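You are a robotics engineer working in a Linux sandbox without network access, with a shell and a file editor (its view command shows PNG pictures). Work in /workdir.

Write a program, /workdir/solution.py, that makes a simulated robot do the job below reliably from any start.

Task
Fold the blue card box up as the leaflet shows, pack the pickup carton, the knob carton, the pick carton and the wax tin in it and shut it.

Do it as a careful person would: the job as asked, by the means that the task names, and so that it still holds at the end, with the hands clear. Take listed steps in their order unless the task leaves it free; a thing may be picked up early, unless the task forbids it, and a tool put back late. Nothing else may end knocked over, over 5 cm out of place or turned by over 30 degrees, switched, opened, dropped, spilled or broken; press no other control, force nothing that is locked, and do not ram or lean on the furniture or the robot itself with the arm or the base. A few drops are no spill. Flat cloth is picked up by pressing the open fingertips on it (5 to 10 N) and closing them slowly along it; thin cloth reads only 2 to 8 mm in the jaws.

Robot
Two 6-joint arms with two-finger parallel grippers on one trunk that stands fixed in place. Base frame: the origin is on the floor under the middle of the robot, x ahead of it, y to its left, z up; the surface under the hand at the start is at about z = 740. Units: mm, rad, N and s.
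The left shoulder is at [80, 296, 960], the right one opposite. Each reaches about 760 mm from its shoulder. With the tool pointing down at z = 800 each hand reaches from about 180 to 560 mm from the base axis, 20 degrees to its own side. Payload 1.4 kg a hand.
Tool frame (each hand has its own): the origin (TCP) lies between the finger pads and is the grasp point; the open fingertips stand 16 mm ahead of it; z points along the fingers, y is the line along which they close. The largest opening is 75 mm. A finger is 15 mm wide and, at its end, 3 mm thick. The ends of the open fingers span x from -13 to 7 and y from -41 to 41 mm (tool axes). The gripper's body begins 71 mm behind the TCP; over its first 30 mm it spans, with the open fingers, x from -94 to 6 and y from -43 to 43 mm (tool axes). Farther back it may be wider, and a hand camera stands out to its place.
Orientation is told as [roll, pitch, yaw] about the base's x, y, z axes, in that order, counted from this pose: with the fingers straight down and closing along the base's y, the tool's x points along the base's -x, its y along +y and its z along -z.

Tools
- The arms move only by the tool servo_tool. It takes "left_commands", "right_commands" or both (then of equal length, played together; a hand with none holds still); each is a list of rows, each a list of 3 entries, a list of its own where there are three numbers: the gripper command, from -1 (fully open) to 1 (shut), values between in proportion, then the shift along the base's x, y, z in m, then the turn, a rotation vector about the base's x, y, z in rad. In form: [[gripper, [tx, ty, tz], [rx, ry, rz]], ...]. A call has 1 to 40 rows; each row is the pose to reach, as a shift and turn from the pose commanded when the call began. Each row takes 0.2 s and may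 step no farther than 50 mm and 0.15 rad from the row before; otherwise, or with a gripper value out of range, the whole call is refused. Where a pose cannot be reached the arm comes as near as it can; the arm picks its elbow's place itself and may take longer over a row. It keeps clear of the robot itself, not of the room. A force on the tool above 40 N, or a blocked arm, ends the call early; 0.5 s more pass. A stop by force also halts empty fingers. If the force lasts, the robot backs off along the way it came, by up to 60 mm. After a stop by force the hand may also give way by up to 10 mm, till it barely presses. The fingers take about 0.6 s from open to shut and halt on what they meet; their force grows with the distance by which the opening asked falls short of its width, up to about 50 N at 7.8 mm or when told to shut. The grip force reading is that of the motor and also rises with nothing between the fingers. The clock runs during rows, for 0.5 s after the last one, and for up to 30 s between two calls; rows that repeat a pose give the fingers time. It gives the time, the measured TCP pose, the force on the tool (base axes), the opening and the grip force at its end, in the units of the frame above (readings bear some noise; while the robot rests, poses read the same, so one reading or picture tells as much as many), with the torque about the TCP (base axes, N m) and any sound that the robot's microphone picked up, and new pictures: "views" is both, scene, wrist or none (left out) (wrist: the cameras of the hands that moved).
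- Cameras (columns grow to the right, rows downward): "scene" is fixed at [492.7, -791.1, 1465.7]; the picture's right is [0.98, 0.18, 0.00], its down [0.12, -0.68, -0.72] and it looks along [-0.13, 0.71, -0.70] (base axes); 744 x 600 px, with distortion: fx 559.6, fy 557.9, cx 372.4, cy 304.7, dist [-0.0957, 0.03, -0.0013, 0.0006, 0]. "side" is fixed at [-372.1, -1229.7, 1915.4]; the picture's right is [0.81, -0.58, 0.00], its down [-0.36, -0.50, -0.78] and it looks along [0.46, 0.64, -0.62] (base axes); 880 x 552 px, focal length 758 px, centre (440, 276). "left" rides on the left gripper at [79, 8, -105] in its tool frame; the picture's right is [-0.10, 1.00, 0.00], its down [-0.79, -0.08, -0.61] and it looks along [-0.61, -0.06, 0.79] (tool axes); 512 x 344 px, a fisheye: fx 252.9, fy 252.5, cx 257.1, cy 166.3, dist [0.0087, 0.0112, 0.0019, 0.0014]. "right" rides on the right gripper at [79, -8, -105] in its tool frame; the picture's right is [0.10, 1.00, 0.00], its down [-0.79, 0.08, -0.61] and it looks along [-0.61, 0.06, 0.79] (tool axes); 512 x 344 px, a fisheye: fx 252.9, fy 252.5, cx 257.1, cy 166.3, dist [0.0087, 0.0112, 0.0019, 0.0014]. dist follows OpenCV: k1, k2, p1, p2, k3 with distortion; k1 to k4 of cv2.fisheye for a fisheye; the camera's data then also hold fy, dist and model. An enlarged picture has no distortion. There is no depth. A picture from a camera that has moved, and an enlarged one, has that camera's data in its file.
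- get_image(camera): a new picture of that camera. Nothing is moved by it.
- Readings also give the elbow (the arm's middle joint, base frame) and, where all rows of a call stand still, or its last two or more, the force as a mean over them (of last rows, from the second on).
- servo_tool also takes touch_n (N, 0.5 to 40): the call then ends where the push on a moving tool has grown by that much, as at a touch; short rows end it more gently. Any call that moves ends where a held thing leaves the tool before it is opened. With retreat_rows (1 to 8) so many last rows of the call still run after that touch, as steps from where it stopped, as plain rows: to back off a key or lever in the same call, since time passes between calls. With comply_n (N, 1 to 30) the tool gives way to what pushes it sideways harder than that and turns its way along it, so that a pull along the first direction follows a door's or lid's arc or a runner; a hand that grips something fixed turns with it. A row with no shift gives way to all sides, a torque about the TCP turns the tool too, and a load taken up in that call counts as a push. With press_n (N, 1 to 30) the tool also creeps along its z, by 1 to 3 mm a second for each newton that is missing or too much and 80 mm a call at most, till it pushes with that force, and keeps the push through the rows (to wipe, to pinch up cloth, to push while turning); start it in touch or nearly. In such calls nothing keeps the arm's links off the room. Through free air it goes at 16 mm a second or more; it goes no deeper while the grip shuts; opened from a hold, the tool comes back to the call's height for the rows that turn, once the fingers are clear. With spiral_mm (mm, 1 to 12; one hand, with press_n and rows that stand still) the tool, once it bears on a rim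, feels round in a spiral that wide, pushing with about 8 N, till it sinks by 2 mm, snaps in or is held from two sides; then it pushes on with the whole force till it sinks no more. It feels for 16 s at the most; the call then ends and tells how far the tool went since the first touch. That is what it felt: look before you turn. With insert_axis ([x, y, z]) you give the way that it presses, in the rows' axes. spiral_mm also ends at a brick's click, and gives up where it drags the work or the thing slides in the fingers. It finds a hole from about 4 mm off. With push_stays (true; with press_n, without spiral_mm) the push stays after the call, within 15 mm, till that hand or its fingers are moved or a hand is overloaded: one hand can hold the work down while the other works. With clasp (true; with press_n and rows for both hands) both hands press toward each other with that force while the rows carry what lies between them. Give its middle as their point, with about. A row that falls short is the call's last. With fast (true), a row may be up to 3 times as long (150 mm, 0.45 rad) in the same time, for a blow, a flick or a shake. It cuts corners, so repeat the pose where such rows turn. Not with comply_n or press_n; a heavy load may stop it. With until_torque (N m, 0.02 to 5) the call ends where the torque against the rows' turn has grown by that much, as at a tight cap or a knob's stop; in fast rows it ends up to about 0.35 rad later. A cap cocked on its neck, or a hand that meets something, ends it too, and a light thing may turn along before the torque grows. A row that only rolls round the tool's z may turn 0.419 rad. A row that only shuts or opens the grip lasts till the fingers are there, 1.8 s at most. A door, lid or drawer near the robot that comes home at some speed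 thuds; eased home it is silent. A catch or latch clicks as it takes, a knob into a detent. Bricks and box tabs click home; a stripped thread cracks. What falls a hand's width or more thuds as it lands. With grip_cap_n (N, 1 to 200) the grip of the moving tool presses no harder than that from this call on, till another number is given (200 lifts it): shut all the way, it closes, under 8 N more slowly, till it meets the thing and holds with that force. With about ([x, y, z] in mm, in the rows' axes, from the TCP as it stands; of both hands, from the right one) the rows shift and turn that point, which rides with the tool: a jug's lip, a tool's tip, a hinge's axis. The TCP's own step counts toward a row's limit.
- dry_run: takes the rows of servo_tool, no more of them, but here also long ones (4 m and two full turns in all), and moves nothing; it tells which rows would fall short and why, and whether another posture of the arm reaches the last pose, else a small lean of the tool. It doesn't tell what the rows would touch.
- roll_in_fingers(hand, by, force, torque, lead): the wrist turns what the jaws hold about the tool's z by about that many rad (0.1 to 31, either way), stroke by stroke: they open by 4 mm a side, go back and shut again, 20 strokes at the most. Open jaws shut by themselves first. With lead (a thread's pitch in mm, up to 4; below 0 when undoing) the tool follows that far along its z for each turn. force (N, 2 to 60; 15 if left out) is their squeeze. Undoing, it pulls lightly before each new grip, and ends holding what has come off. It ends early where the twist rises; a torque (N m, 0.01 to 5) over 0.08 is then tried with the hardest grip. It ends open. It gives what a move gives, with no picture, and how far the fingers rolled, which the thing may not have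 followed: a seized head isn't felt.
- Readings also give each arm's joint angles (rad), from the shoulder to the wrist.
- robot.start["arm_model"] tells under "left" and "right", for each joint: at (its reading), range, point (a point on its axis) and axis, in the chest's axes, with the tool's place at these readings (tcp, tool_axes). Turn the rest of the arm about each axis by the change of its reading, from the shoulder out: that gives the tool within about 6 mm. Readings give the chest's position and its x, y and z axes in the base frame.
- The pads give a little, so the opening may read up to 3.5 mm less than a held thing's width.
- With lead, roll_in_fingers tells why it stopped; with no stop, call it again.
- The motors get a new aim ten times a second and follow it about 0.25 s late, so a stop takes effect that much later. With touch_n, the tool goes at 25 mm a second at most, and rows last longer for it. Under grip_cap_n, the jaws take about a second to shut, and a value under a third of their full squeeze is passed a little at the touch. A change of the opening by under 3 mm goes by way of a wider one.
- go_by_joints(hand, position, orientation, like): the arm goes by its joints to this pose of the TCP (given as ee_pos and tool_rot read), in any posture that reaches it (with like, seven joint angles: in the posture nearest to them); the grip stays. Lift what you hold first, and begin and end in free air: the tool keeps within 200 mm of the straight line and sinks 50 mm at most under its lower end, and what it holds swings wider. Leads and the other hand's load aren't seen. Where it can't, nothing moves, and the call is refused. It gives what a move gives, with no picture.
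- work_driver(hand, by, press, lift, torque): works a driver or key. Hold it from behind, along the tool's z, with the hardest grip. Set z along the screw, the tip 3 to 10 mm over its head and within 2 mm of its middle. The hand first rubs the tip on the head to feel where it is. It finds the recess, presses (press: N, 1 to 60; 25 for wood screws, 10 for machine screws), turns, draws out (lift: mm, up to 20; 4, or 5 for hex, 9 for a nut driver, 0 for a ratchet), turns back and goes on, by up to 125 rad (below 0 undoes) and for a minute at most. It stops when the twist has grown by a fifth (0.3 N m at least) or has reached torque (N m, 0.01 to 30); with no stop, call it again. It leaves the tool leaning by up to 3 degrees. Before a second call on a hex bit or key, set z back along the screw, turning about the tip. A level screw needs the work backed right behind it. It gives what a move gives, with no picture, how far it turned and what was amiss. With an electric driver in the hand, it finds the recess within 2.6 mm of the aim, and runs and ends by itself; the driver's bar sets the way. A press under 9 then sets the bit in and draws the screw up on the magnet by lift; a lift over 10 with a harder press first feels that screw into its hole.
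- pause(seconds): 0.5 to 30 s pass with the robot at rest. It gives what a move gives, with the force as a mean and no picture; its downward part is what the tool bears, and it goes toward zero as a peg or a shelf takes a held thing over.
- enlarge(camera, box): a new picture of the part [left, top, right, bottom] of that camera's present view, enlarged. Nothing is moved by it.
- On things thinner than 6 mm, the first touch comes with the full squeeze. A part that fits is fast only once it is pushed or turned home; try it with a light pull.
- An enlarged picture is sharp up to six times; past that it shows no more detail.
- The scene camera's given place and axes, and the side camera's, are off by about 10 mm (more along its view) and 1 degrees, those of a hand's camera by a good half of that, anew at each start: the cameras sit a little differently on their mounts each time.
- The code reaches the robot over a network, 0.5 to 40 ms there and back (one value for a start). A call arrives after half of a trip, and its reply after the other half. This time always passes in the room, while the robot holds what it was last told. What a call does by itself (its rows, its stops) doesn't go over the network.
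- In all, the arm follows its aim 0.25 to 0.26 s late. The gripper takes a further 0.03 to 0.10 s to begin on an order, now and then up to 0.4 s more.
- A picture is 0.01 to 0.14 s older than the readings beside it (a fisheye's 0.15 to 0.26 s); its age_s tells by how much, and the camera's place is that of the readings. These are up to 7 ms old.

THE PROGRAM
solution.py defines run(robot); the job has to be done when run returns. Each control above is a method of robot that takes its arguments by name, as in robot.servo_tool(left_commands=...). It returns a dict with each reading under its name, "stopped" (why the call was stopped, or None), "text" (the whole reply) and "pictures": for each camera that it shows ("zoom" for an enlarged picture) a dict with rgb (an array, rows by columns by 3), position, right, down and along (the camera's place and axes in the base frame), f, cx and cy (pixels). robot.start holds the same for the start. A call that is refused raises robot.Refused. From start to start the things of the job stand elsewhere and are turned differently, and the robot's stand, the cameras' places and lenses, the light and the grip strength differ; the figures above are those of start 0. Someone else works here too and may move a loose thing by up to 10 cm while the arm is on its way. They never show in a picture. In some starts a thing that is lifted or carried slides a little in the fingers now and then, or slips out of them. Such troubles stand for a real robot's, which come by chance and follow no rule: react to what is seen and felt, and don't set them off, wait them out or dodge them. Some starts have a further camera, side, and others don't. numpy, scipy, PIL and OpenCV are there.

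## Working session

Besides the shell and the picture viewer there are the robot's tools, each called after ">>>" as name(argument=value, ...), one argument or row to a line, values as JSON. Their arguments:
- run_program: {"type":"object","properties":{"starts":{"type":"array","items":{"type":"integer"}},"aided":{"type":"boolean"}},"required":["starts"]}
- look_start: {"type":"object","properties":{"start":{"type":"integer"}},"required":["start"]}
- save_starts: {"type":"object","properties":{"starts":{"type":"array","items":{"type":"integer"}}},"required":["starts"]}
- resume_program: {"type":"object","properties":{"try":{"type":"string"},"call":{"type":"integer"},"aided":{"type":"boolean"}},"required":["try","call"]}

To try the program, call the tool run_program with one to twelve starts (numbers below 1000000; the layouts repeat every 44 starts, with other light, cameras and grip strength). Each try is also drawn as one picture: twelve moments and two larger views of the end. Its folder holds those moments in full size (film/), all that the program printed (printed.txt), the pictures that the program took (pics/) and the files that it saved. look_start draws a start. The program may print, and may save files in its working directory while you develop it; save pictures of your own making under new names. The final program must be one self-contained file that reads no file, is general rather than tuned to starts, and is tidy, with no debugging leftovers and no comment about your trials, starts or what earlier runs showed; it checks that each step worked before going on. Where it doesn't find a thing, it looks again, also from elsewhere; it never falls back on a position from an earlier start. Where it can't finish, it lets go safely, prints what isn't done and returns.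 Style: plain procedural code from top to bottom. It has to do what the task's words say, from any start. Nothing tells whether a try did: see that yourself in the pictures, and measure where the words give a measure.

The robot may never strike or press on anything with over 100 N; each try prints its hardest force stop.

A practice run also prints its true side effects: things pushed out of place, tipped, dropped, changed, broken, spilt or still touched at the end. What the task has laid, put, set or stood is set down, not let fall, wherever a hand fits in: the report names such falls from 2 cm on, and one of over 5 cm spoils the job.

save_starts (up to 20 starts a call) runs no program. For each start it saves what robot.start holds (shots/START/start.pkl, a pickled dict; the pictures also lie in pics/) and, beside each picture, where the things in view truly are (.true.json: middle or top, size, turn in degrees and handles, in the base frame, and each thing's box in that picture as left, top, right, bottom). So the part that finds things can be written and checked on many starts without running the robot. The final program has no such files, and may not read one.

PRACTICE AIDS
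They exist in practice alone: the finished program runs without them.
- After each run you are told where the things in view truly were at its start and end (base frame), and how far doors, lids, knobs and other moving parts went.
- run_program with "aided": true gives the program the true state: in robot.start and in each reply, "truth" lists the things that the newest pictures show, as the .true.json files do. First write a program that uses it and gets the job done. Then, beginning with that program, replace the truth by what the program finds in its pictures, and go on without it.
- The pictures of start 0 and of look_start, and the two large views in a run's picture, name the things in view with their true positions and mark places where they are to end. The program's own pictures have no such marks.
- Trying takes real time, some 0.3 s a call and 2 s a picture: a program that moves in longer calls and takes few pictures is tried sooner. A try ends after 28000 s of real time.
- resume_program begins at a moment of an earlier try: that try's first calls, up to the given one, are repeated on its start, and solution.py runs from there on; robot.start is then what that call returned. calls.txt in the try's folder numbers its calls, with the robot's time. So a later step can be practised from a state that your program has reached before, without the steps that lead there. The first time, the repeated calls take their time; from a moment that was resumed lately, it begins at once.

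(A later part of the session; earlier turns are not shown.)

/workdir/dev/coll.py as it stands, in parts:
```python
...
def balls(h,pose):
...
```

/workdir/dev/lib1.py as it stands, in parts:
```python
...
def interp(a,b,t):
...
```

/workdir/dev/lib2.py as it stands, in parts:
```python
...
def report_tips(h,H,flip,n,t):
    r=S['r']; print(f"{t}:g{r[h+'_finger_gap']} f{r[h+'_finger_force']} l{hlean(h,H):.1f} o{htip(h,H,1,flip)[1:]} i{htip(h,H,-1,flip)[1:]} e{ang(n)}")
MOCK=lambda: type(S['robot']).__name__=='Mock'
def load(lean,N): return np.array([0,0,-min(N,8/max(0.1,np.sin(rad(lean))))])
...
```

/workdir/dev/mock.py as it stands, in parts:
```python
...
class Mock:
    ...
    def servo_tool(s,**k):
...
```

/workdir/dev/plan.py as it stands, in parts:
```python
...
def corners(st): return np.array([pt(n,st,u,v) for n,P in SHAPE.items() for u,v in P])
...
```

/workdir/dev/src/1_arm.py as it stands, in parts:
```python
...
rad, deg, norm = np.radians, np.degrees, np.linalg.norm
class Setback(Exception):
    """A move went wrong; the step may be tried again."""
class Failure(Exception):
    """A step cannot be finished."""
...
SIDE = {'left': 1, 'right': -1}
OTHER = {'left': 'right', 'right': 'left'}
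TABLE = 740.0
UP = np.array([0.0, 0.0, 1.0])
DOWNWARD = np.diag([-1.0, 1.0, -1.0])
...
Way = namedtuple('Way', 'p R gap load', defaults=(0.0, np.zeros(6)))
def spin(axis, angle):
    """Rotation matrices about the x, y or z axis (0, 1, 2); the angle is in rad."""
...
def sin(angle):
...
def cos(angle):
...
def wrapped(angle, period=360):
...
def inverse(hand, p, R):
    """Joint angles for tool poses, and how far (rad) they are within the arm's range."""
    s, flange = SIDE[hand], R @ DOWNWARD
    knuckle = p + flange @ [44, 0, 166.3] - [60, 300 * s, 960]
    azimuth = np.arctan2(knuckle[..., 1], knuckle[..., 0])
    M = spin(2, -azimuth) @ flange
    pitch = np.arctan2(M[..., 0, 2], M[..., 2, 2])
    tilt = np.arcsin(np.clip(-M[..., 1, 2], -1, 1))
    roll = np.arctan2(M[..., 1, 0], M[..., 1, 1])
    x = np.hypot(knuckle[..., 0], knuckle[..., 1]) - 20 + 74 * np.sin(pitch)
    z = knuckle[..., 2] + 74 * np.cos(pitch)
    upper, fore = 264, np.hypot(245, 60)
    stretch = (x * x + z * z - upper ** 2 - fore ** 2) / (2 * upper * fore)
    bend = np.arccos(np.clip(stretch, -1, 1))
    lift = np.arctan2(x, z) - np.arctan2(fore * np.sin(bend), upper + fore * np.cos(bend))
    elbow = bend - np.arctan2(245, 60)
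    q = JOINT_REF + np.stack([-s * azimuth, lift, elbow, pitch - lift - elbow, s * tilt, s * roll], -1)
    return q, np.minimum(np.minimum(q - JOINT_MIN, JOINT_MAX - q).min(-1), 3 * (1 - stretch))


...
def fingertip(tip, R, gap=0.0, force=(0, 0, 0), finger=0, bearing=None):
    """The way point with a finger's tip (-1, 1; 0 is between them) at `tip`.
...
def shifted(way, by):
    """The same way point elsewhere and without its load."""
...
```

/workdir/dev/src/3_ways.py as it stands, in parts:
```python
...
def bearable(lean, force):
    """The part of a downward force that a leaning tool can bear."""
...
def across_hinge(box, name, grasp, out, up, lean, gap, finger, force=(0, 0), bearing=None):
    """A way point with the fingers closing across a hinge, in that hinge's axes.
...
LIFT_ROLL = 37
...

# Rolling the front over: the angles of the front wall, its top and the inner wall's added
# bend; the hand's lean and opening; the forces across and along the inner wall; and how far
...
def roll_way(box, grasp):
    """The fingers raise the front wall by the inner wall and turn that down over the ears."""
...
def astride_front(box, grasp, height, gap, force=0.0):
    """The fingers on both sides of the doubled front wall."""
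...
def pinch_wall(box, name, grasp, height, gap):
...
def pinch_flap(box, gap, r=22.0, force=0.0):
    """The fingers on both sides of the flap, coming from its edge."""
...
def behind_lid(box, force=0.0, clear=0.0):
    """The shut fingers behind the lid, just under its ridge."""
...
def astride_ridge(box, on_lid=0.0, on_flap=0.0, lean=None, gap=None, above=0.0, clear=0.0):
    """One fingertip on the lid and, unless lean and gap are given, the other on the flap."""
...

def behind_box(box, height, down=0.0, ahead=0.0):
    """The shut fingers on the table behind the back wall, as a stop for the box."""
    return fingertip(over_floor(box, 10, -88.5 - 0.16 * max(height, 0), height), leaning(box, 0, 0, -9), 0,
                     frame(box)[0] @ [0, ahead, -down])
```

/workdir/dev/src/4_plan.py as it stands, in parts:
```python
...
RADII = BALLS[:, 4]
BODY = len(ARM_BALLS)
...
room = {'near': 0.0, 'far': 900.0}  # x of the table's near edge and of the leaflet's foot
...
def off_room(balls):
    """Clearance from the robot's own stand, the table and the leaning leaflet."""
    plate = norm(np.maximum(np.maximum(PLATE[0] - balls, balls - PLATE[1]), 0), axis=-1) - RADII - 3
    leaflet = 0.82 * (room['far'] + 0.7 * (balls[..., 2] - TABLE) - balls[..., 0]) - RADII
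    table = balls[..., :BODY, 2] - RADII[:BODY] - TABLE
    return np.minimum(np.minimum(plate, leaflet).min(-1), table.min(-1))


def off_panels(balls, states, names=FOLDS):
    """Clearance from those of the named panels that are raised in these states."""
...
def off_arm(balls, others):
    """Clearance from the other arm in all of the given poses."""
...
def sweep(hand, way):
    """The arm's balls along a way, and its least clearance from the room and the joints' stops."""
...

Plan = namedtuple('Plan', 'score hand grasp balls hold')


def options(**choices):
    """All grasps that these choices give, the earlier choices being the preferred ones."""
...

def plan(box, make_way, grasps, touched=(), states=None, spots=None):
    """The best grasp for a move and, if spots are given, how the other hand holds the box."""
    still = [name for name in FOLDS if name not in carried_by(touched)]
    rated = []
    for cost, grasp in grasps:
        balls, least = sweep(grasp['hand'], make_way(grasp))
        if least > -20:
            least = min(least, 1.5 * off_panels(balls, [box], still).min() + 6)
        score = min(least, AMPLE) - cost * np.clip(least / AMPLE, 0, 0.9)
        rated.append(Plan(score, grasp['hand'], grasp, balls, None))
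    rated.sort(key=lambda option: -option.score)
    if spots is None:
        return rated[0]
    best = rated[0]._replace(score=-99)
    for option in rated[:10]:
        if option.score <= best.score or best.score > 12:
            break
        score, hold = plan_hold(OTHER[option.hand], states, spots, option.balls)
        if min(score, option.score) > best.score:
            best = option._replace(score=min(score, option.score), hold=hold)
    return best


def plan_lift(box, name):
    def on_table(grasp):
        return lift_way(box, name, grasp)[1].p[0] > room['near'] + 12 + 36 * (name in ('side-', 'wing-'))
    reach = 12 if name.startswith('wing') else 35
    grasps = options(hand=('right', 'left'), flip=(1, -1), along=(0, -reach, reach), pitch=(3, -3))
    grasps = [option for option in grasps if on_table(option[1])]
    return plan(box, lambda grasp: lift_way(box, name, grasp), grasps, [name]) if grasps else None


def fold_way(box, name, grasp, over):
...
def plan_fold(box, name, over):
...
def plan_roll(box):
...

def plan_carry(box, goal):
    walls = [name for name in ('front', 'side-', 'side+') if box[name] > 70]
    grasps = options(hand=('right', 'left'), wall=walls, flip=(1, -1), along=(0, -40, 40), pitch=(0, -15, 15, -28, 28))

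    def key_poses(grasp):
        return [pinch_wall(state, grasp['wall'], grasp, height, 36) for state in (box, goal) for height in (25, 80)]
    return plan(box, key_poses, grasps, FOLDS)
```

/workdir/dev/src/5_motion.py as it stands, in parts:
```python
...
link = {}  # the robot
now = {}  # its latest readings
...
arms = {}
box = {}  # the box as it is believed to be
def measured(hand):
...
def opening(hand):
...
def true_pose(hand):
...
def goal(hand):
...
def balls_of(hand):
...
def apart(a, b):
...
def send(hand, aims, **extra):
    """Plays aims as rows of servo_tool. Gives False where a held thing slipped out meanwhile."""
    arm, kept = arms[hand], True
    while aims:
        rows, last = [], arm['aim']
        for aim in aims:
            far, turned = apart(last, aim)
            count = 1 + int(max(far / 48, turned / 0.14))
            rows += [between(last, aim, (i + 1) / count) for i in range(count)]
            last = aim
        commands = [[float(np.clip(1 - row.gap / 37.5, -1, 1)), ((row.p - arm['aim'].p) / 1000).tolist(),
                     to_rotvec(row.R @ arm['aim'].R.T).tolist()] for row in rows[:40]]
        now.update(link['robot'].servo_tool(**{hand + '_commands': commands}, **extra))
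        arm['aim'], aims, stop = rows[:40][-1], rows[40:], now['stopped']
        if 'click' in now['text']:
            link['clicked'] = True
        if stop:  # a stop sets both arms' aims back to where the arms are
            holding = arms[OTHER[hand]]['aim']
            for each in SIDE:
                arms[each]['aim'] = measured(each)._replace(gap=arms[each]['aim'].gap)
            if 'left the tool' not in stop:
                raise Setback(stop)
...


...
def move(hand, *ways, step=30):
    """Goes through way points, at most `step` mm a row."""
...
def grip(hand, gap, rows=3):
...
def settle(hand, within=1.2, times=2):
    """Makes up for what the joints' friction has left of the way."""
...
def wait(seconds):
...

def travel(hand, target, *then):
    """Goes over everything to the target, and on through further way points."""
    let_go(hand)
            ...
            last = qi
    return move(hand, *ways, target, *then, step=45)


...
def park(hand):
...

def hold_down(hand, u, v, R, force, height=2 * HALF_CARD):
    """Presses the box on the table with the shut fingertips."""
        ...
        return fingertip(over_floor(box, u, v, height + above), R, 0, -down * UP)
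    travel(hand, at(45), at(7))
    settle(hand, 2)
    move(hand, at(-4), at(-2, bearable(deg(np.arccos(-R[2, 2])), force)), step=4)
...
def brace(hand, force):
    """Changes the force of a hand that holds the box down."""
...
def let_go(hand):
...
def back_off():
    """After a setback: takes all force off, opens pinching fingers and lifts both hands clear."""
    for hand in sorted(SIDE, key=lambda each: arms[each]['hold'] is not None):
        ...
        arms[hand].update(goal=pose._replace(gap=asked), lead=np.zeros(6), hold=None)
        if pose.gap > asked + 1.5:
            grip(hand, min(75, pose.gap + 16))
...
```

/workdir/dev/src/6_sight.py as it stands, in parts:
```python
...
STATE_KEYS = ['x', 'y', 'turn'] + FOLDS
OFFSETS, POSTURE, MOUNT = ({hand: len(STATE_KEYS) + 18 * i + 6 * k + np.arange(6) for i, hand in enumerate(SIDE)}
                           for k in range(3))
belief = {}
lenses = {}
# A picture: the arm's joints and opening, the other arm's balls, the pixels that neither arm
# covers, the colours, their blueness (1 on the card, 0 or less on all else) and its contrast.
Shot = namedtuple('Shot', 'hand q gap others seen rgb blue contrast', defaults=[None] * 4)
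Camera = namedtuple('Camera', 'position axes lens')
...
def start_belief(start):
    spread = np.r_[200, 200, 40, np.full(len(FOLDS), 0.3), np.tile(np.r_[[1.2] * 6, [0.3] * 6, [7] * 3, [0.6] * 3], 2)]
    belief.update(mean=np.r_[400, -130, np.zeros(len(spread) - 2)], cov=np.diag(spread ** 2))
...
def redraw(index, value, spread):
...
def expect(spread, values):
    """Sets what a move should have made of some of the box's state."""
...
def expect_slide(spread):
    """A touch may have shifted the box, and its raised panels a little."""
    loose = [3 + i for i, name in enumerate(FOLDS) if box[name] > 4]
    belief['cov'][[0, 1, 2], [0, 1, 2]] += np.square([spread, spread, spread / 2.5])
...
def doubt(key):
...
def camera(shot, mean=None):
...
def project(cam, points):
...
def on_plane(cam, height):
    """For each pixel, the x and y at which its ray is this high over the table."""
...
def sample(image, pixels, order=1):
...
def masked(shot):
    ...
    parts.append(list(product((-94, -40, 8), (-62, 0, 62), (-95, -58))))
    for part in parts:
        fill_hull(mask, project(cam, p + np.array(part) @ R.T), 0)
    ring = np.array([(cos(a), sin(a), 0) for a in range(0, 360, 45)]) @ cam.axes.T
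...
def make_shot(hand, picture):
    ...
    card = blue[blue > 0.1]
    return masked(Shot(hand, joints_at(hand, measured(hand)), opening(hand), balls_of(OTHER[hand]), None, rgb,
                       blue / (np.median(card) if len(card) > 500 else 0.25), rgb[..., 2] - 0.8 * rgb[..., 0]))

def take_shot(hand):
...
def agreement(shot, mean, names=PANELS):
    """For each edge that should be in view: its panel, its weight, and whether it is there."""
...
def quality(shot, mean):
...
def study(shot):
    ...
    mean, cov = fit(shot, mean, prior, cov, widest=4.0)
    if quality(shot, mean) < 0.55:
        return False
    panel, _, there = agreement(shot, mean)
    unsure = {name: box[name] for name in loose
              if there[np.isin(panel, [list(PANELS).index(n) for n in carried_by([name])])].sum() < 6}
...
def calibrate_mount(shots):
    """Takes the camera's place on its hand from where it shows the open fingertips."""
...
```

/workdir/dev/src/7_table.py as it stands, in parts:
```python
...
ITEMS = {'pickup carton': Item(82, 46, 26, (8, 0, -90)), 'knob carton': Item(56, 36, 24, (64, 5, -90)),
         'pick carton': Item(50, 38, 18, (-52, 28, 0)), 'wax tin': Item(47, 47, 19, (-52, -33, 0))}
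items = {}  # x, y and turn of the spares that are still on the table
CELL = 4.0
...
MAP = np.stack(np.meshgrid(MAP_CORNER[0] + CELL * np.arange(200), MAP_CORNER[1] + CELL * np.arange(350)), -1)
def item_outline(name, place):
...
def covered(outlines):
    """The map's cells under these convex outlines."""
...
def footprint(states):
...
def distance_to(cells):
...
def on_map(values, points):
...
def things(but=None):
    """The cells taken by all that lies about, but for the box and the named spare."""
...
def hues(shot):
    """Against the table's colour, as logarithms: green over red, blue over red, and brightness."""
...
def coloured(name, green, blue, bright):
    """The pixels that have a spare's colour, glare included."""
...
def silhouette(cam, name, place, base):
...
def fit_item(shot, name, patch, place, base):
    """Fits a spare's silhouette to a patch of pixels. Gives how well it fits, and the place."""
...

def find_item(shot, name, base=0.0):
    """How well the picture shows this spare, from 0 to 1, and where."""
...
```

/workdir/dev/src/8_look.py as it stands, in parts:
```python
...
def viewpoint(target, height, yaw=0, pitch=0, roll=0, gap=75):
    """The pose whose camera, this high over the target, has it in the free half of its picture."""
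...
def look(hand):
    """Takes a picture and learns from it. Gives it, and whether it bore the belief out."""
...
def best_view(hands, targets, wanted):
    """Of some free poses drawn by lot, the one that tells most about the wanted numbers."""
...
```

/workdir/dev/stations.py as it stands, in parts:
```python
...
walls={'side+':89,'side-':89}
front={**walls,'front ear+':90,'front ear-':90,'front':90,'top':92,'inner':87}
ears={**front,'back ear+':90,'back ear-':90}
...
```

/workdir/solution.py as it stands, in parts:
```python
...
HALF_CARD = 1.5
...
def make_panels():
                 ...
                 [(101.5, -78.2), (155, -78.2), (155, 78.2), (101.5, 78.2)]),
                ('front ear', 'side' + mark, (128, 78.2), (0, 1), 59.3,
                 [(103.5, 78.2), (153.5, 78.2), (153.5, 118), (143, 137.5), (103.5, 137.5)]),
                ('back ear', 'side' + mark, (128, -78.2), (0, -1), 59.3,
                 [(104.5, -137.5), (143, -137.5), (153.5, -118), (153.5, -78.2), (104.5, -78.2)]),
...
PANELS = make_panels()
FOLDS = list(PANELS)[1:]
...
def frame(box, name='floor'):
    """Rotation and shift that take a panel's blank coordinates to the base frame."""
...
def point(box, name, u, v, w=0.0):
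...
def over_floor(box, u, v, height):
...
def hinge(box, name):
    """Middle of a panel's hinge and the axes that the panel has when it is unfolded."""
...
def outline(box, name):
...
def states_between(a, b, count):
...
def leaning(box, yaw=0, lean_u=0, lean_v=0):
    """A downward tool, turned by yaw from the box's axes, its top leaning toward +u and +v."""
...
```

```bash
cd /workdir/dev/src; python3 - <<'E'
def edit(f,*pairs):
    s=open(f).read()
    for a,b in pairs:
        assert s.count(a)==1,(f,a,s.count(a)); s=s.replace(a,b)
    open(f,'w').write(s)
edit('1_arm.py',("3 * (1 - stretch))","0.88 - stretch)"))
edit('3_ways.py',("def behind_box(",'''def standing(place, height, grasp, gap, force=(0, 0, 0)):
    """The fingertips level, their lowest corner this high over a place (x, y, turn)."""
    R = spin(2, rad(place[2] + grasp['yaw'])) @ spin(1, rad(grasp['pitch'])) @ DOWNWARD
    return fingertip(np.r_[place[:2], TABLE + height + 10 * abs(sin(grasp['pitch']))], R, gap, force)


def astride_item(place, height, grasp, gap):
    """The fingers on both sides of a spare, their pads at its middle."""
    ahead = 8 * sin(-grasp['pitch']) - 2
    turn = place[2] + grasp['yaw']
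    return standing(place + ahead * np.array([cos(turn), sin(turn), 0]), height, grasp, gap)


def drag_way(start, end, top, grasp, gap):
    """The fingertips press on a thing whose top is this high, and slide it over the table."""
    down = -bearable(abs(grasp['pitch']) + 20, 10) * UP
    pull = down + np.r_[0.36 * norm(down) * (end - start)[:2] / norm((end - start)[:2]), 0]
    return [standing(place, top + height, grasp, gap, force) for place, height, force in (
        (start, 55, 0 * UP), (start, 7, 0 * UP), (start, -7, 0 * UP), (start, -5, down), (start, -5, pull),
        (end, -5, pull), (end, -5, down), (end, 0, 0 * UP), (end, 55, 0 * UP))]


def behind_box('''))
edit('4_plan.py',
("""    leaflet = 0.82 * (room['far'] + 0.7 * (balls[..., 2] - TABLE) - balls[..., 0]) - RADII
    table = balls[..., :BODY, 2] - RADII[:BODY] - TABLE
    return np.minimum(np.minimum(plate, leaflet).min(-1), table.min(-1))
""","""    x, height = balls[..., :BODY, 0], balls[..., :BODY, 2] - TABLE
    leaflet = 0.82 * (room['far'] + 0.7 * height - x)
    return np.minimum(plate.min(-1), (np.minimum(leaflet, height) - RADII[:BODY]).min(-1))
"""),
("Plan = namedtuple('Plan', 'score hand grasp balls hold')","Plan = namedtuple('Plan', 'score hand grasp balls hold')\nNO_PLAN = Plan(-99, None, None, None, None)"),
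("def plan(box, make_way, grasps, touched=(), states=None, spots=None):","def plan(box, make_way, grasps, touched=(), states=None, spots=None, clutter=None):"),
("""off_panels(balls, [box], still).min() + 6)
""","""off_panels(balls, [box], still).min() + 6)
            if clutter is not None:
                least = min(least, (np.maximum(on_map(clutter, balls), balls[..., 2] - TABLE - 36) - RADII).min() + 10)
"""),
("[name]) if grasps else None","[name]) if grasps else NO_PLAN"),
("def plan_carry(box, goal):\n    walls = [name for name in ('front', 'side-', 'side+') if box[name] > 70]\n",
'''def standing_walls(box):
    return [name for name in ('front', 'side-', 'side+') if 70 < box[name] < 105]


def drag_point(box):
    return np.r_[point(box, 'floor', 0, -60)[:2], 0]


def plan_move(box, goal):
    """How to move the box: by a wall, or, while none stands, by pressing on it."""
    walls = standing_walls(box)
    if not walls:
        grasps = options(hand=('right', 'left'), yaw=(0, 30, -30, 60, -60), pitch=(0, -12, -24))
        return plan(box, lambda grasp: drag_way(drag_point(box), drag_point(goal), 3, grasp, 60), grasps)
'''),
)
edit('5_motion.py',
("        now.update(link['robot'].servo_tool(**{hand + '_commands': commands}, **extra))\n",
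"""        try:
            now.update(link['robot'].servo_tool(**{hand + '_commands': commands}, **extra))
        except link['robot'].Refused as refusal:
            raise Setback(str(refusal)) from None
"""),
("def travel(hand, target, *then):\n    \"\"\"Goes over everything to the target, and on through further way points.\"\"\"","def travel(hand, target):\n    \"\"\"Goes over everything to the target.\"\"\""),
("return move(hand, *ways, target, *then, step=45)","return move(hand, *ways, target, step=45)"),
("    travel(hand, at(45), at(7))\n","    approach(hand, lambda: at(45))\n    move(hand, at(7))\n"),
("def hold_down(",'''def stand_aside(plan):
    """Parks the idle arm if it is in the way of a plan."""
    if off_arm(plan.balls, balls_of(OTHER[plan.hand])).min() < 25:
        park(OTHER[plan.hand])


def carrying(hand):
    return goal(hand).gap == 0 and opening(hand) > 25


def hold_down('''),
("        if pose.gap > asked + 1.5:","        if pose.gap > asked + 1.5 and not carrying(hand):"),
("opens pinching fingers and lifts","lets go of the box and lifts"),
)
edit('6_sight.py',
("[[1.2] * 6, [0.3] * 6,","[[1.2] * 3, [2.2] * 3, [0.3] * 6,"),
("if box[name] > 4]","if box[name] > 4 and doubt(name) < 2]"),
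("'hand q gap others seen rgb blue contrast', defaults=[None] * 4)","'hand q gap others laden seen rgb blue contrast', defaults=[None] * 5)"),
("# A picture: the arm's joints and opening, the other arm's balls, the pixels that neither arm\n# covers, the colours, their blueness (1 on the card, 0 or less on all else) and its contrast.",
 "# A picture: the arm's joints and opening, the other arm's balls, whether the hand carries a spare, the\n# pixels that no arm covers, the colours, their blueness (1 on the card, 0 or less elsewhere) and its contrast."),
("    for part in parts:\n","    if shot.laden:\n        parts.append(list(product((-48, 40), (-25, 25), (-12, 22))))\n    for part in parts:\n"),
("balls_of(OTHER[hand]), None, rgb,\n                       blue /","balls_of(OTHER[hand]), carrying(hand),\n                       None, rgb, blue /"),
("""    if quality(shot, mean) < 0.55:
        return False
    panel, _, there = agreement(shot, mean)
""","""    panel, weight, there = agreement(shot, mean)
    if weight.sum() < 12 or (weight * there).sum() < 0.6 * weight.sum():
        return agreement(shot, belief['mean'])[1].sum() < 15  # too little in view to tell
"""),
)
s=open('7_table.py').read()
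a=s.index('def find_item')
s=s[:a]+'''def foreign(green, blue, bright):
    """The pixels that are not the table, lit or shaded."""
    return (np.abs(green) > 0.17) | (np.abs(blue) > 0.28) | (bright < -1.0)


def find_item(shot, name, base=0.0):
    """How well the picture shows this spare, from 0 to 1, and where."""
    cam, item, hue = camera(shot), ITEMS[name], hues(shot)
    ground = on_plane(cam, base + 0.7 * item.height)
    table = (shot.seen > 0) & (ground[..., 0] > room['near'] - 10) & (norm(ground - cam.position[:2], axis=-1) < 560)
    mask = cv2.morphologyEx((coloured(name, *hue) & table).astype(np.uint8), cv2.MORPH_CLOSE, np.ones((3, 3)))
    mask = cv2.morphologyEx(ndimage.binary_fill_holes(mask).astype(np.uint8), cv2.MORPH_OPEN, np.ones((4, 4)))
    count, labels, stats, _ = cv2.connectedComponentsWithStats(mask & shot.seen)
    bare = ~foreign(*hue) | (shot.blue > 0.4)
    best = (0.0, None)
    for label in np.flatnonzero(stats[1:, cv2.CC_STAT_AREA] > 80) + 1:
        patch = labels == label
        place = ground[patch].mean(0)
        area = cv2.contourArea(cv2.convexHull(silhouette(cam, name, np.r_[place, 0], base).astype(np.float32)))
        if 0.4 < stats[label, cv2.CC_STAT_AREA] / area < 1.5:
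            rating, place = fit_item(shot, name, patch, place, base)
            away = cv2.distanceTransform((~patch).astype(np.uint8), cv2.DIST_L2, 3) / np.sqrt(area)
            around = bare[(away > 0.15) & (away < 0.35) & (shot.seen > 0)]
            rating *= min(1, around.sum() / (0.65 * around.size + 1))
            best = max(best, (rating, place), key=lambda found: found[0])
    return best


def map_table(shots):
    """Finds the table's near edge and marks the cells at which the pictures show something else."""
    room.update(near=box['x'] - 100, far=box['x'] + 160)
    ground = np.dstack([MAP, np.full(MAP.shape[:2], TABLE)])
    weights, brightness, odd = [], [], []
    for shot in shots:
        cam, hue = camera(shot), hues(shot)
        pixels = project(cam, ground)
        weights.append(sample(shot.seen, pixels, 0) * (norm(ground - cam.position, axis=-1) / 300) ** -4)
        brightness.append(sample(hue[2], pixels))
        odd.append(sample(foreign(*hue).astype(np.float32), pixels))
    total = np.sum(weights, 0)
    brightness, odd = (np.sum(np.multiply(weights, values), 0) / (total + 1e-9) for values in (brightness, odd))
    x, y = MAP[0, :, 0], MAP[:, 0, 1]
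    step = np.where((total[:, 4:] > 0) & (total[:, :-4] > 0), np.clip(brightness[:, 4:] - brightness[:, :-4], -1, 1), 0)
    expected = (x[2:-2] < box['x'] - 80) & (x[2:-2] > box['x'] - 280)
    room['near'] = x[2 + np.argmax(step[np.abs(y + 100) < 350].mean(0) * expected)]
    clutter = ((odd > 0.55) | (total == 0)) & (distance_to(footprint([box])) > 14) & (MAP[..., 0] > room['near'] + 20)
    room['clutter'] = ndimage.binary_opening(clutter, np.ones((2, 2)))


def sort_clutter():
    """Takes the spares off the map and finds the leaflet's foot."""
    own = distance_to(covered(item_outline(name, place) for name, place in items.items()))
    labels = ndimage.label(room['clutter'])[0]
    small = [label for label in np.unique(labels[own < 10]) if (labels == label).sum() * CELL ** 2 < 16000]
    room['clutter'] &= ~np.isin(labels, small) & (own > 16)
    x, taken = MAP[0, :, 0], room['clutter'][np.abs(MAP[:, 0, 1] - box['y']) < 200].mean(0)
    room['far'] = x[np.argmax((taken > 0.25) & (x > box['x'] + 100) | (x == x[-1]))]


'''
open('7_table.py','w').write(s)
E
cat >> 8_look.py <<'E'
def inspect(*names):
    """Looks at the box from elsewhere until its place and these folds are known."""
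    for _ in range(6):
        unknown = [name for name in names if doubt(name) > 3.5]
        if not unknown and doubt('x') < 7:
            return
        hand, view = best_view([hand for hand in SIDE if arms[hand]['hold'] is None and not carrying(hand)],
                               [outline(box, name).mean(0) for name in ['floor'] + unknown],
                               [STATE_KEYS.index(key) for key in unknown or ('x', 'y', 'turn')])
        travel(hand, view)
        if not look(hand)[1]:
            expect_slide(20)
    raise Failure('the box cannot be made out')


def approach(hand, first):
    """Goes to a move's first way point, as first() gives it, and looks at the box from there."""
    planned = first()
    travel(hand, planned)
    if not look(hand)[1]:
        raise Setback('the box is not as expected')
    far, turned = apart(planned, first())
    if far > 30 or turned > 0.25:
        raise Setback('the box has been moved')


def view_of(hand, x, y, height, yaw):
    """A reachable pose that shows this place of the table."""
    views = [viewpoint(np.array([x, y, TABLE]), height, yaw * share, pitch)
             for share in (1, 0.5, 0) for pitch in (0, -12, 10, -24, -36)]
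    return max(views, key=lambda view: min(sweep(hand, [view])[1], 12))


def sight(name):
    """Finds a spare afresh: where it was last seen, or else anywhere on the table."""
    last = [(*items[name][:2], yaw) for yaw in (0, -45)] if name in items else []
    for x, y, yaw in last + [(x, y, yaw) for yaw in (25, -35) for y in (150, -50, 320) for x in (330, 580)]:
        travel('left', view_of('left', x, y, 290, yaw))
        rating, place = find_item(look('left')[0], name)
        if rating > 0.7:
            items[name] = place
            return
    raise Failure(f'the {name} cannot be found')


def survey():
    """Finds the box, calibrates both arms on it, and maps the table."""
    shots = []
    for hand, places in (('right', ((330, -500), (540, -350), (340, -190))), ('left', ((330, 220), (590, 170), (440, 0)))):
        park(OTHER[hand])
        for x, y in places:
            travel(hand, view_of(hand, x, y, 340, 0))
            shots.append(take_shot(hand))
        calibrate_mount(shots[-len(places):])
    shots = sorted(map(masked, shots), key=lambda shot: -np.count_nonzero((shot.blue > 0.5) & shot.seen))
    for shot in shots:
        study(shot)
    inspect()
    for hand in ('left', 'right'):
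        park(OTHER[hand])
        for _ in range(3):
            travel(*best_view([hand], [over_floor(box, 0, v, 0) for v in (100, -50, -220)], OFFSETS[hand]))
            shots.append(look(hand)[0])
    for hand in SIDE:
        redraw(POSTURE[hand], 0, 0.3)
    map_table(shots)
    for name in ITEMS:
        rating, place = max((find_item(shot, name) for shot in shots), key=lambda found: found[0])
        if rating > 0.75:
            items[name] = place
        else:
            sight(name)
    sort_clutter()


E
cat > 9_steps.py <<'E'
# ---------------------------------------------------------------- handling the spares

FRONT_STATION = dict(x=375, y=-120, turn=2)  # where both arms reach the front best
LID_STATION = dict(x=368, y=-60, turn=8)  # and the lid
FAIR = 3.0  # a plan with this score will do


def persist(action, *arguments, tries=5):
    """Carries an action out, backing off and beginning it anew after a setback."""
    for attempt in range(tries):
        try:
            if attempt:
                back_off()
            return action(*arguments)
        except Setback as setback:
            reason = setback
    raise Failure(reason)


def open_for(name):
    return min(75, ITEMS[name].width + 26)


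def plan_shift(name, targets, pitches):
    """How the left hand takes a spare and sets it down at one of the targets (x, y, turn)."""
    clutter, best = distance_to(things(name)), (NO_PLAN, None)
    yaws = range(0, 360, 30 if ITEMS[name].length == ITEMS[name].width else 180)

    def rate(place, grasp, gap):
        return plan(box, lambda _: [astride_item(place, height, grasp, gap) for height in (4, 85)], [(0, grasp)],
                    clutter=clutter)
    for pitch in pitches:
        take = max((rate(items[name], dict(hand='left', yaw=yaw, pitch=pitch), open_for(name)) for yaw in yaws),
                   key=lambda option: option.score - 0.01 * abs(wrapped(items[name][2] + option.grasp['yaw'])))
        if take.score > max(best[0].score, 0):
            for target in targets:
                put = rate(target, {**take.grasp, 'yaw': 0}, ITEMS[name].width + 8)
                if min(take.score, put.score) > best[0].score + 1:
                    best = (take._replace(score=min(take.score, put.score), balls=np.vstack([take.balls, put.balls])), target)
        if best[0].score > 9:
            break
    return best


def refind_item(name):
    """Looks at a spare from right above it. Gives its place, turned as it was believed to be."""
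    believed, item = items[name], ITEMS[name]
    rating, place = find_item(look('left')[0], name)
    if rating < 0.6:
        sight(name)
        raise Setback(f'the {name} was not in sight')
    place[2] = believed[2] + wrapped(place[2] - believed[2], 180) * (item.length != item.width)
    items[name] = place
    if norm(place[:2] - believed[:2]) > 30 or abs(place[2] - believed[2]) > 20:
        raise Setback(f'the {name} has been moved')
    return place


def pick_up(name, grasp):
    gap, width = open_for(name), ITEMS[name].width
    travel('left', astride_item(items[name], 70, grasp, gap))
    place = refind_item(name)
    move('left', astride_item(place, 36, grasp, gap))
    settle('left')
    move('left', astride_item(place, 4, grasp, gap), step=10)
    grip('left', 0, 5)
    if abs(opening('left') - width + 1) > 5:
        grip('left', 75)
        move('left', astride_item(place, 70, grasp, 75))
        raise Setback(f'the fingers did not close on the {name}')
    move('left', astride_item(place, 85, grasp, 0), step=15)


def put_down(name, grasp, target, base):
    """Sets the carried spare down at target(), on something this high. Tells whether it got there."""
    def at(height, gap=0):
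        return astride_item(target(), base + height, {**grasp, 'yaw': 0}, gap)
    for way in (lambda: travel('left', at(82)), lambda: look('left'), lambda: move('left', at(40), step=20)):
        if carrying('left'):
            way()
    if not carrying('left'):
        return False
    settle('left')
    move('left', at(1.5), step=8)
    gap = ITEMS[name].width + 8
    grip('left', gap)
    move('left', at(30, gap), step=15)
    move('left', at(82, gap), at(82, 75))
    return True


def shift_item(name, plan, target, base=0.0):
    """Takes a spare to target() and checks where it has come to lie."""
    stand_aside(plan)
    pick_up(name, plan.grasp)
    if persist(put_down, name, plan.grasp, target, base, tries=3):
        items[name] = target()
        rating, place = find_item(look('left')[0], name, base)
        if rating > 0.5:
            items[name] = place
            return
    sight(name)


def drag(hand, way):
    move(hand, way[1])
    settle(hand, 2)
    move(hand, *way[2:5], step=4)
    move(hand, way[5], step=8)
    move(hand, *way[6:8], step=6)
    move(hand, way[8])


def free_spots(name, states):
    """Spots within the left hand's easy reach, clear of all things and of the box in these states."""
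    space = distance_to(things(name) | footprint([box, *states])) - np.hypot(*ITEMS[name][:2]) / 2
    reach = norm(MAP - [60, 300], axis=-1)
    rating = np.minimum(space, 32) - 0.03 * norm(MAP - items[name][:2], axis=-1) - 0.15 * np.maximum(170 - MAP[..., 1], 0)
    rating[(space < 3) | (reach > 485) | (MAP[..., 0] < max(room['near'] + 45, 240))] = -np.inf
    spots = []
    while len(spots) < 12 and np.isfinite(rating.max()):
        spots.append(MAP[np.unravel_index(rating.argmax(), rating.shape)])
        rating[norm(MAP - spots[-1], axis=-1) < 30] = -np.inf
    return spots


def drag_nearer(name, spots):
    """Slides a spare that the fingers cannot close on toward one of the spots."""
    start, item, space = np.r_[items[name][:2], 0], ITEMS[name], distance_to(things(name))
    ends = [start + np.r_[spot - start[:2], 0] * min(1, 140 / norm(spot - start[:2])) for spot in spots]
    end = max(ends, key=lambda end: min(on_map(space, np.linspace(start, end, 8)[2:]).min(), 55) - 0.2 * norm(end - [60, 300, 0]))
    grasps = options(hand=('left',), yaw=(-15, -35, 5), pitch=(-12, -24, -34, -42, -48, -53))
    best = plan(box, lambda grasp: drag_way(start, end, item.height, grasp, 14), grasps)
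    if best.score < -4:
        raise Failure(f'the {name} is out of reach')
    stand_aside(best)
    travel('left', drag_way(start, end, item.height, best.grasp, 75)[0])
    start = np.r_[refind_item(name)[:2], 0]
    drag('left', drag_way(start, end, item.height, best.grasp, 14))
    items[name] = end
    sight(name)


def put_aside(name, states=()):
    """Moves a spare to a free spot within easy reach."""
    spots = free_spots(name, states)
    if not spots:
        raise Failure(f'there is no room for the {name}')
    for spot in spots[:5]:
        best, target = plan_shift(name, [np.r_[spot, turn] for turn in (0, -30, 30, -60, 60, -90, 90)], (0, -12, -24, -34, -42))
        if best.score > FAIR:
            return shift_item(name, best, lambda: target)
    drag_nearer(name, spots)


def in_box(name):
    local = (np.c_[item_outline(name, items[name]), np.full(len(item_outline(name, items[name])), TABLE)]
             - frame(box)[1]) @ frame(box)[0]
    return (np.abs(local[:, :2]) < [104, 84]).all()


def pack(name):
    """Brings a spare within reach, if need be, and sets it down in its place in the box."""
    u, v, turn = ITEMS[name].slot

    def slot(flip):
        return np.r_[over_floor(box, u, v, 0)[:2], box['turn'] + turn + flip]
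    for _ in range(5):
        inspect()
        if in_box(name) and norm(items[name][:2] - slot(0)[:2]) < 16:
            del items[name]
            return
        best, target = plan_shift(name, [slot(0), slot(180)], (0, -12))
        if best.score > FAIR:
            flip = target[2] - slot(0)[2]
            shift_item(name, best, lambda: slot(flip), 2 * HALF_CARD)
        elif in_box(name):
            break
        else:
            put_aside(name)
    if not in_box(name):
        raise Failure(f'the {name} does not get into the box')
    del items[name]


# ---------------------------------------------------------------- placing the box

def displacement(a, b):
    return norm(outline(a, 'lid')[:2] - outline(b, 'lid')[:2], axis=1).mean() / 2 + \
        norm(outline(a, 'floor') - outline(b, 'floor'), axis=1).mean() / 2


def in_the_way(space):
    return [name for name, place in items.items() if on_map(space, item_outline(name, place)).min() < 20]


def choose_place(planner, station):
    """The cost and the state of the handiest place for the box at which the planner succeeds."""
    best = (planner(box).score, 0, dict(box))
    if best[0] > FAIR:
        return best[1:]
    home = {**box, **station}
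    turns = np.arange(-30, 41, 10) + station['turn'] if standing_walls(box) else [box['turn']]
    places = [{**box, 'x': x, 'y': y, 'turn': turn} for x in station['x'] + np.arange(-30, 121, 15)
              for y in station['y'] + np.arange(-100, 76, 25) for turn in turns if x > room['near'] + 60]
    clutter, rated = room['clutter'] & (distance_to(footprint([box])) > 14), []
    for place in places:
        cost = displacement(place, box) / 200 + displacement(place, home) / 100
        if displacement(place, box) > 10:
            space = distance_to(footprint(states_between(box, place, 3)))
            touched = np.count_nonzero(space[clutter] < 10)
            rated.append((cost + 0.6 * len(in_the_way(space)) + 2 * (touched > 0) + touched / 4, place))
    for cost, place in sorted(rated, key=lambda option: option[0])[:120]:
        score = planner(place).score
        if score > best[0] and score > -4:
            best = max(best, (min(score, plan_move(box, place).score + 4), cost, place), key=lambda option: option[0])
        if best[0] > 9 or best[0] > FAIR + 2 and cost > best[1] + 0.7:
            break
    return (best[1] if best[0] > 0 else 99), best[2]


def move_box(place):
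    best = plan_move(box, place)
    hand, grasp = best.hand, best.grasp
    stand_aside(best)
    if 'wall' in grasp:
        def at(state, height, gap):
            return pinch_wall(state, grasp['wall'], grasp, height, gap)
        approach(hand, lambda: at(box, 85, 36))
        move(hand, at(box, 25, 36), step=15)
        settle(hand, 1.5)
        grip(hand, 0, 6)
        states = states_between(box, {**box, **{key: place[key] for key in LID_STATION}}, 5)
        expect(15, {key: place[key] for key in LID_STATION})
        move(hand, *(at(state, 24, 0)._replace(load=np.r_[-UP, 0, 0, 0]) for state in states), step=14)
        settle(hand, 1.5)
        grip(hand, 36)
        move(hand, at(box, 95, 36))
    else:
        approach(hand, lambda: drag_way(drag_point(box), drag_point(place), 3, grasp, 60)[0])
        way = drag_way(drag_point(box), drag_point(place), 3, grasp, 60)
        expect(25, {key: place[key] for key in LID_STATION})
        drag(hand, way)
    look(hand)
    inspect()


def make_room(planner, station):
    """Gives the planner's plan, first moving the box and the spares near it if need be."""
    for _ in range(4):
        inspect()
        place = choose_place(planner, station)[1]
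        states = states_between(box, place, 4)
        stays = displacement(place, box) < 1
        for _ in range(8):
            blocking = in_the_way(distance_to(footprint(states)))
            if blocking:
                persist(put_aside, blocking[0], states)
        if not stays:
            move_box(place)
        best = planner(box)
        if best.score > (-4 if stays else 0):
            return best
    raise Failure('the arms cannot get at the box')


# ---------------------------------------------------------------- folding

# The last closing steps of a lift: by how much the hand leans in, and which finger bears it.
PINCH = [(0, 0), (0, 0), (0, 0), (0, -0.3), (0.4, -0.6), (0.9, -0.8), (1.4, -1), (2, -1)]


def lift(name, hand, grasp):
    """Raises a flat panel a little: one finger on its hinge, the other against its edge, they roll inward."""
    width = PANELS[name].width
    steps = PINCH[max(0, int((width - 5 + 3.4 * len(PINCH) - 75) / 3.4 + 1)):]
    gap, out, lean, level = width - 5 + 3.4 * len(steps), width + 10, -2.6, 0.0

    def outer_at(up, down=0.0, bearing=0):
        return across_hinge(box, name, grasp, out, up + level, lean, gap, 1, (0, -down), bearing)

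    def inner_at(out, up, lean, gap, force=(0, 0)):
        return across_hinge(box, name, grasp, out, up + level, lean, gap, -1, force)

    def true_lean():
        along = true_pose(hand).R[:, 2] @ hinge(box, name)[1]
        return deg(np.arctan2(along[1], -along[2]))
    approach(hand, lambda: outer_at(45))
    move(hand, outer_at(6))
    settle(hand)
    move(hand, outer_at(-5), outer_at(-1.5, 11), step=4)
    level += true_pose(hand).p[2] - goal(hand).p[2] - 1
    move(hand, outer_at(-1.5, 16), step=4)
    level += true_pose(hand).p[2] - goal(hand).p[2]
    both_down = true_lean() + deg(3 / gap)
    expect_slide(3)
    expect(8, {name: box[name] + 5})
    for count, (rise, bearing) in enumerate(steps + steps[-1:]):
        if count == len(steps) and now[hand + '_finger_force'] > 6.5:
            break
        gap, out = gap - (3.4 if count < len(steps) else 3.1), max(out - 2.2, width)
        if rise:
            lean += np.clip(both_down - deg(3 / gap) + rise - true_lean(), -0.5, 1.2)
        move(hand, outer_at(-1.5, 16, bearing))
    pivot, top = width - opening(hand) - 3, LIFT_ROLL + 3 * (name in ('inner', 'flap'))
    way = []
    for angle in np.linspace(lean, top, 12):
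        down = bearable(angle, 20)
        way.append(inner_at(pivot + 3 * cos(angle), 1.5 + 3 * sin(angle), angle, gap,
                            (-np.clip(10.3 - down * sin(angle), 0, 3), -down)))
    move(hand, *way, step=4)
    wait(2)
    expect(8, {name: 17 if now[hand + '_finger_force'] > 4 else 5})
    gap = min(75, width + 16)
    move(hand, inner_at(pivot, 1.5, top, gap, (0, -6)), inner_at(pivot - 2, 9, top, gap), step=8)
    move(hand, inner_at(pivot - 5, 55, top, gap))
    look(hand)


def plan_crease(state, name, over):
    """The plan for a lift, rated also by how well the panel can then be folded there."""
    best = plan_lift(state, name)
    if over and best.score > 0:
        return best._replace(score=min(best.score, plan_fold({**state, name: 17}, name, over).score + 2))
    return best


def crease(name, over, station):
    """Lifts a flat panel until a finger can get under its edge."""
    def once(tilt):
        best = make_room(lambda state: plan_crease(state, name, over), station)
        stand_aside(best)
        lift(name, best.hand, {**best.grasp, 'pitch': best.grasp['pitch'] * tilt})
        inspect(name)
    for tilt in (1, -1, 0, 2, 1, -1, 0):
        if box[name] < 9:
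            persist(once, tilt, tries=4)
    if box[name] < 7:
        raise Failure(f'the {name} does not come off the table')


def bend(name, over, station):
    """One hand holds the box down while the other bends a panel to `over` degrees."""
    best = make_room(lambda state: plan_fold(state, name, over), station)
    hand, holder, ear = best.hand, OTHER[best.hand], 'ear' in name
    (u, v), R = best.hold
    hold_down(holder, u, v, R, 14 if ear else 18)
    approach(hand, lambda: fold_way(box, name, best.grasp, over)[0][0])
    before, during, after = fold_way(box, name, best.grasp, over)
    nudge = over < box[name] + 25
    if not ear and not nudge:
        brace(holder, goal(holder).load[:3] + 2.5 * hinge(box, name)[1][:, 1])
    move(hand, *before)
    settle(hand, 1.5)
    expect(15, {name: over - 10 * np.sign(over - box[name]) if nudge else 0.62 * (over - 9)})
    if ear:
        expect(5, {PANELS[name].parent: box[PANELS[name].parent]})
    move(hand, *during[:4], step=12 if ear else 6)
    move(hand, *during[4:], step=12 if ear else 8)
    settle(hand, 0, 1 if nudge else 3)
    wait(1 if nudge else 4)
    move(hand, *after, step=15)
    let_go(holder)
    look(hand)
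    inspect(name)


def fold(name, low, high, over, station, most=168):
    """Folds a panel until it stays between low and high degrees, overbending it as it needs."""
    middle = (low + high) / 2
    for _ in range(5):
        persist(inspect, name)
        before = box[name]
        if low <= before <= high:
            return
        if before < 7 and 'ear' not in name:
            crease(name, over, station)
        persist(bend, name, over if before < low else middle - 11, station)
        if before - 3 < box[name] < low and box[name] > 40:
            over = min(most, over + max(6, (middle - box[name]) / 0.62))
    if not low - 6 <= box[name] <= high + 6:
        raise Failure(f'the {name} stays at {box[name]:.0f} degrees')


def fold_sides():
    def cost(name):
        return choose_place(lambda state: plan_crease(state, name, 160), FRONT_STATION)[0]
    for name in sorted(('side-', 'side+'), key=cost):
        fold(name, 85, 96, 160, FRONT_STATION)


def plan_front(state):
    """Rates a place for all the work at the front."""
    best = plan_roll({**state, 'inner': 15, 'front ear+': 85, 'front ear-': 85})
    for name in ('front ear+', 'front ear-'):
        if best.score > 0 and state[name] < 60:
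            best = best._replace(score=min(best.score, plan_fold(state, name, 145).score))
    return best


def fold_front_ears():
    persist(make_room, plan_front, FRONT_STATION)
    crease('inner', None, FRONT_STATION)
    for mark in '+-':
        fold('front ear' + mark, 79, 100, 145, FRONT_STATION)
        fold('side' + mark, 85, 96, 96, FRONT_STATION, 102)


def roll_front():
    """Raises the front wall, turns the inner wall down over the ears and presses its tabs home."""
    best = make_room(plan_front, FRONT_STATION)
    (u, v), R = best.hold
    grasp = best.grasp
    hold_down('right', u, v, R, 14)
    approach('left', lambda: shifted(roll_way(box, grasp)[0], 10 * frame(box)[0][:, 1] + 40 * UP))
    way, ahead = roll_way(box, grasp), frame(box)[0][:, 1]
    move('left', shifted(way[0], 10 * ahead))
    settle('left', 2, 1)
    link['clicked'] = False
    expect(20, {'front': 70, 'top': 50, 'inner': 45})
    move('left', *way[:7], step=10)
    brace('right', 3 * ahead - 18 * UP)
    for pose in way[7:]:
        move('left', pose, step=10)
    let_go('right')
    move('right', shifted(goal('right'), 60 * UP - 90 * ahead))
    move('left', astride_front(box, grasp, 7, 38), step=6)
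    settle('left', 1.5)
    for gap in (28, 18, 11):
        move('left', astride_front(box, grasp, 7, gap, 2), step=3)
    grip('left', 0, 5)
    move('left', astride_front(box, grasp, 4, 0, 22), step=3)
    for gap in (7, 10.5):
        grip('left', gap)
        wait(1)
    move('left', astride_front(box, grasp, 3, 10.5), step=3)
    grip('left', 24)
    grip('left', 40, 2)
    move('left', shifted(goal('left'), 70 * UP))
    grip('left', 0, 4)
    press_front(grasp)


def press_front(grasp):
    """Presses on the doubled front wall, so that its tabs go into their slots."""
    def at(height, down=0.0):
        return fingertip(over_floor(box, 0, 76.5, height), leaning(box, 0, grasp['pitch']), 0, -down * UP)
    move('left', at(62))
    settle('left')
    move('left', at(52), step=4)
    for down in (15, 28):
        move('left', at(54, down), step=4)
    move('left', at(56), step=8)
    move('left', at(110))


def lock_front():
    for _ in range(4):
        persist(roll_front)
        expect(10, {'front': 90, 'top': 90, 'inner': 90})
        if not link['clicked']:
            persist(inspect, 'front', 'top', 'inner')
        if min(box['front'], box['top'], box['inner']) > 80 and box['top'] + box['inner'] > 172:
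            expect(1, {name: 90 for name in ('front', 'top', 'inner', 'front ear+', 'front ear-', 'side+', 'side-')})
            return
    raise Failure('the tabs do not hold')


def fold_back_ears():
    for mark in '+-':
        fold('back ear' + mark, 83, 104, 148, LID_STATION)


def fold_lid_edges():
    for mark in '+-':
        fold('wing' + mark, 89, 99, 156, LID_STATION)
    fold('flap', 52, 66, 103, LID_STATION)


# ---------------------------------------------------------------- packing and shutting

def plan_lid(state):
    """Rates a place for the work with the lid, for which the arms have little room."""
    off = [abs(state['x'] - LID_STATION['x']), abs(state['y'] - LID_STATION['y']) - 28,
           2.5 * abs(state['turn'] - LID_STATION['turn'])]
    return NO_PLAN._replace(score=16 - max(off))


def swing_back():
    """Swings the back wall up by the flap, far enough for it to stay off the table."""
    make_room(plan_lid, LID_STATION)
    hold_down('left', 0, 10, leaning(box, 0, 0, 28), 15)

    def raised_to(angle):
        return {**box, 'back': angle, 'lid': angle / 12, 'flap': box['flap'] + 8 - angle / 4}
    approach('right', lambda: pinch_flap(raised_to(box['back'] + 3), 30, 75))
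    angles = np.linspace(box['back'] + 3, 58, 11)
    move('right', pinch_flap(raised_to(angles[0]), 30), step=15)
    settle('right', 1.5)
    grip('right', 0, 5)
    up = [pinch_flap(raised_to(angle), 0, force=1.2) for angle in angles[1:]]
    down = [{**box, 'back': angle, 'lid': 1} for angle in (48, 40, 32, 24)]
    expect(8, {'back': 18})
    expect(4, {'lid': 1, 'flap': box['flap']})
    move('right', *up, step=12)
    move('right', *(pinch_flap(state, 0) for state in down), step=12)
    grip('right', 30)
    move('right', pinch_flap(down[-1], 30, 75))
    let_go('left')
    look('right')
    inspect('back')


def raise_back():
    for _ in range(3):
        persist(swing_back)
        if box['back'] > 11:
            return
    raise Failure('the back wall does not stay up')


def pack_all():
    for name in ITEMS:
        persist(pack, name, tries=7)


def lower_lid():
    """The right hand brings the lid over from behind, while the left holds the box by its contents."""
    def state(back, lid):
        return {**box, 'back': max(back, box['back']), 'lid': max(lid, box['lid'])}

    def push(*corners):
        pairs = [pair for a, b in zip(corners, corners[1:]) for pair in np.linspace(a, b, 6)[1:]]
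        move('right', *(behind_lid(state(*pair), 1.3 if pair[0] <= 75 else 1.6) for pair in pairs), step=12)
    hold_down('left', -4, 10, leaning(box, 0, 0, 40), 11, 29)
    approach('right', lambda: shifted(behind_lid(box, 0, 35), 90 * UP - 20 * frame(box)[0][:, 1]))
    ahead = frame(box)[0][:, 1]
    move('right', behind_lid(box, 0, 35), behind_lid(box, 0, 10))
    settle('right', 2, 1)
    push((box['back'], box['lid']), (75, 12), (90, 40))
    way = goal('left')
    move('left', shifted(way, 2 * UP), step=8)
    move('left', shifted(way, 75 * ahead + 52 * UP), shifted(way, 200 * ahead + 70 * UP))
    arms['left']['hold'] = None
    push((90, 40), (90, 52), (90, 66))
    settle('right', 1.5)
    expect(2, {'back': 90})
    expect(4, {'lid': 66})
    expect_slide(4)


def tuck_flap():
    """The left hand takes the lid over, bends the flap in behind the front wall and presses it home."""
    ahead = frame(box)[0][:, 1]
    move('left', shifted(astride_ridge(box, lean=42, gap=75), 90 * ahead + 40 * UP))
    look('left')
    ahead, rest = frame(box)[0][:, 1], box['flap']
    state = {**box, 'back': 90, 'flap': rest + 2}
    first = astride_ridge(state, lean=42, gap=75, above=5)
    move('left', shifted(first, 15 * ahead + 30 * UP), first)
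    settle('left', 1.5)
    move('left', astride_ridge(state, 1.2, lean=42, gap=75), step=5)
    way = behind_lid(state, 0, 3)
    move('right', way, shifted(way, 5 * UP - 60 * ahead), step=12)
    move('right', fingertip(over_floor(box, 0, -120, 130), leaning(box, 0, 0, -25)), behind_box(box, 70), behind_box(box, 8))
    settle('right', 1.5, 1)
    move('right', behind_box(box, -3), behind_box(box, -1, 12), step=4)
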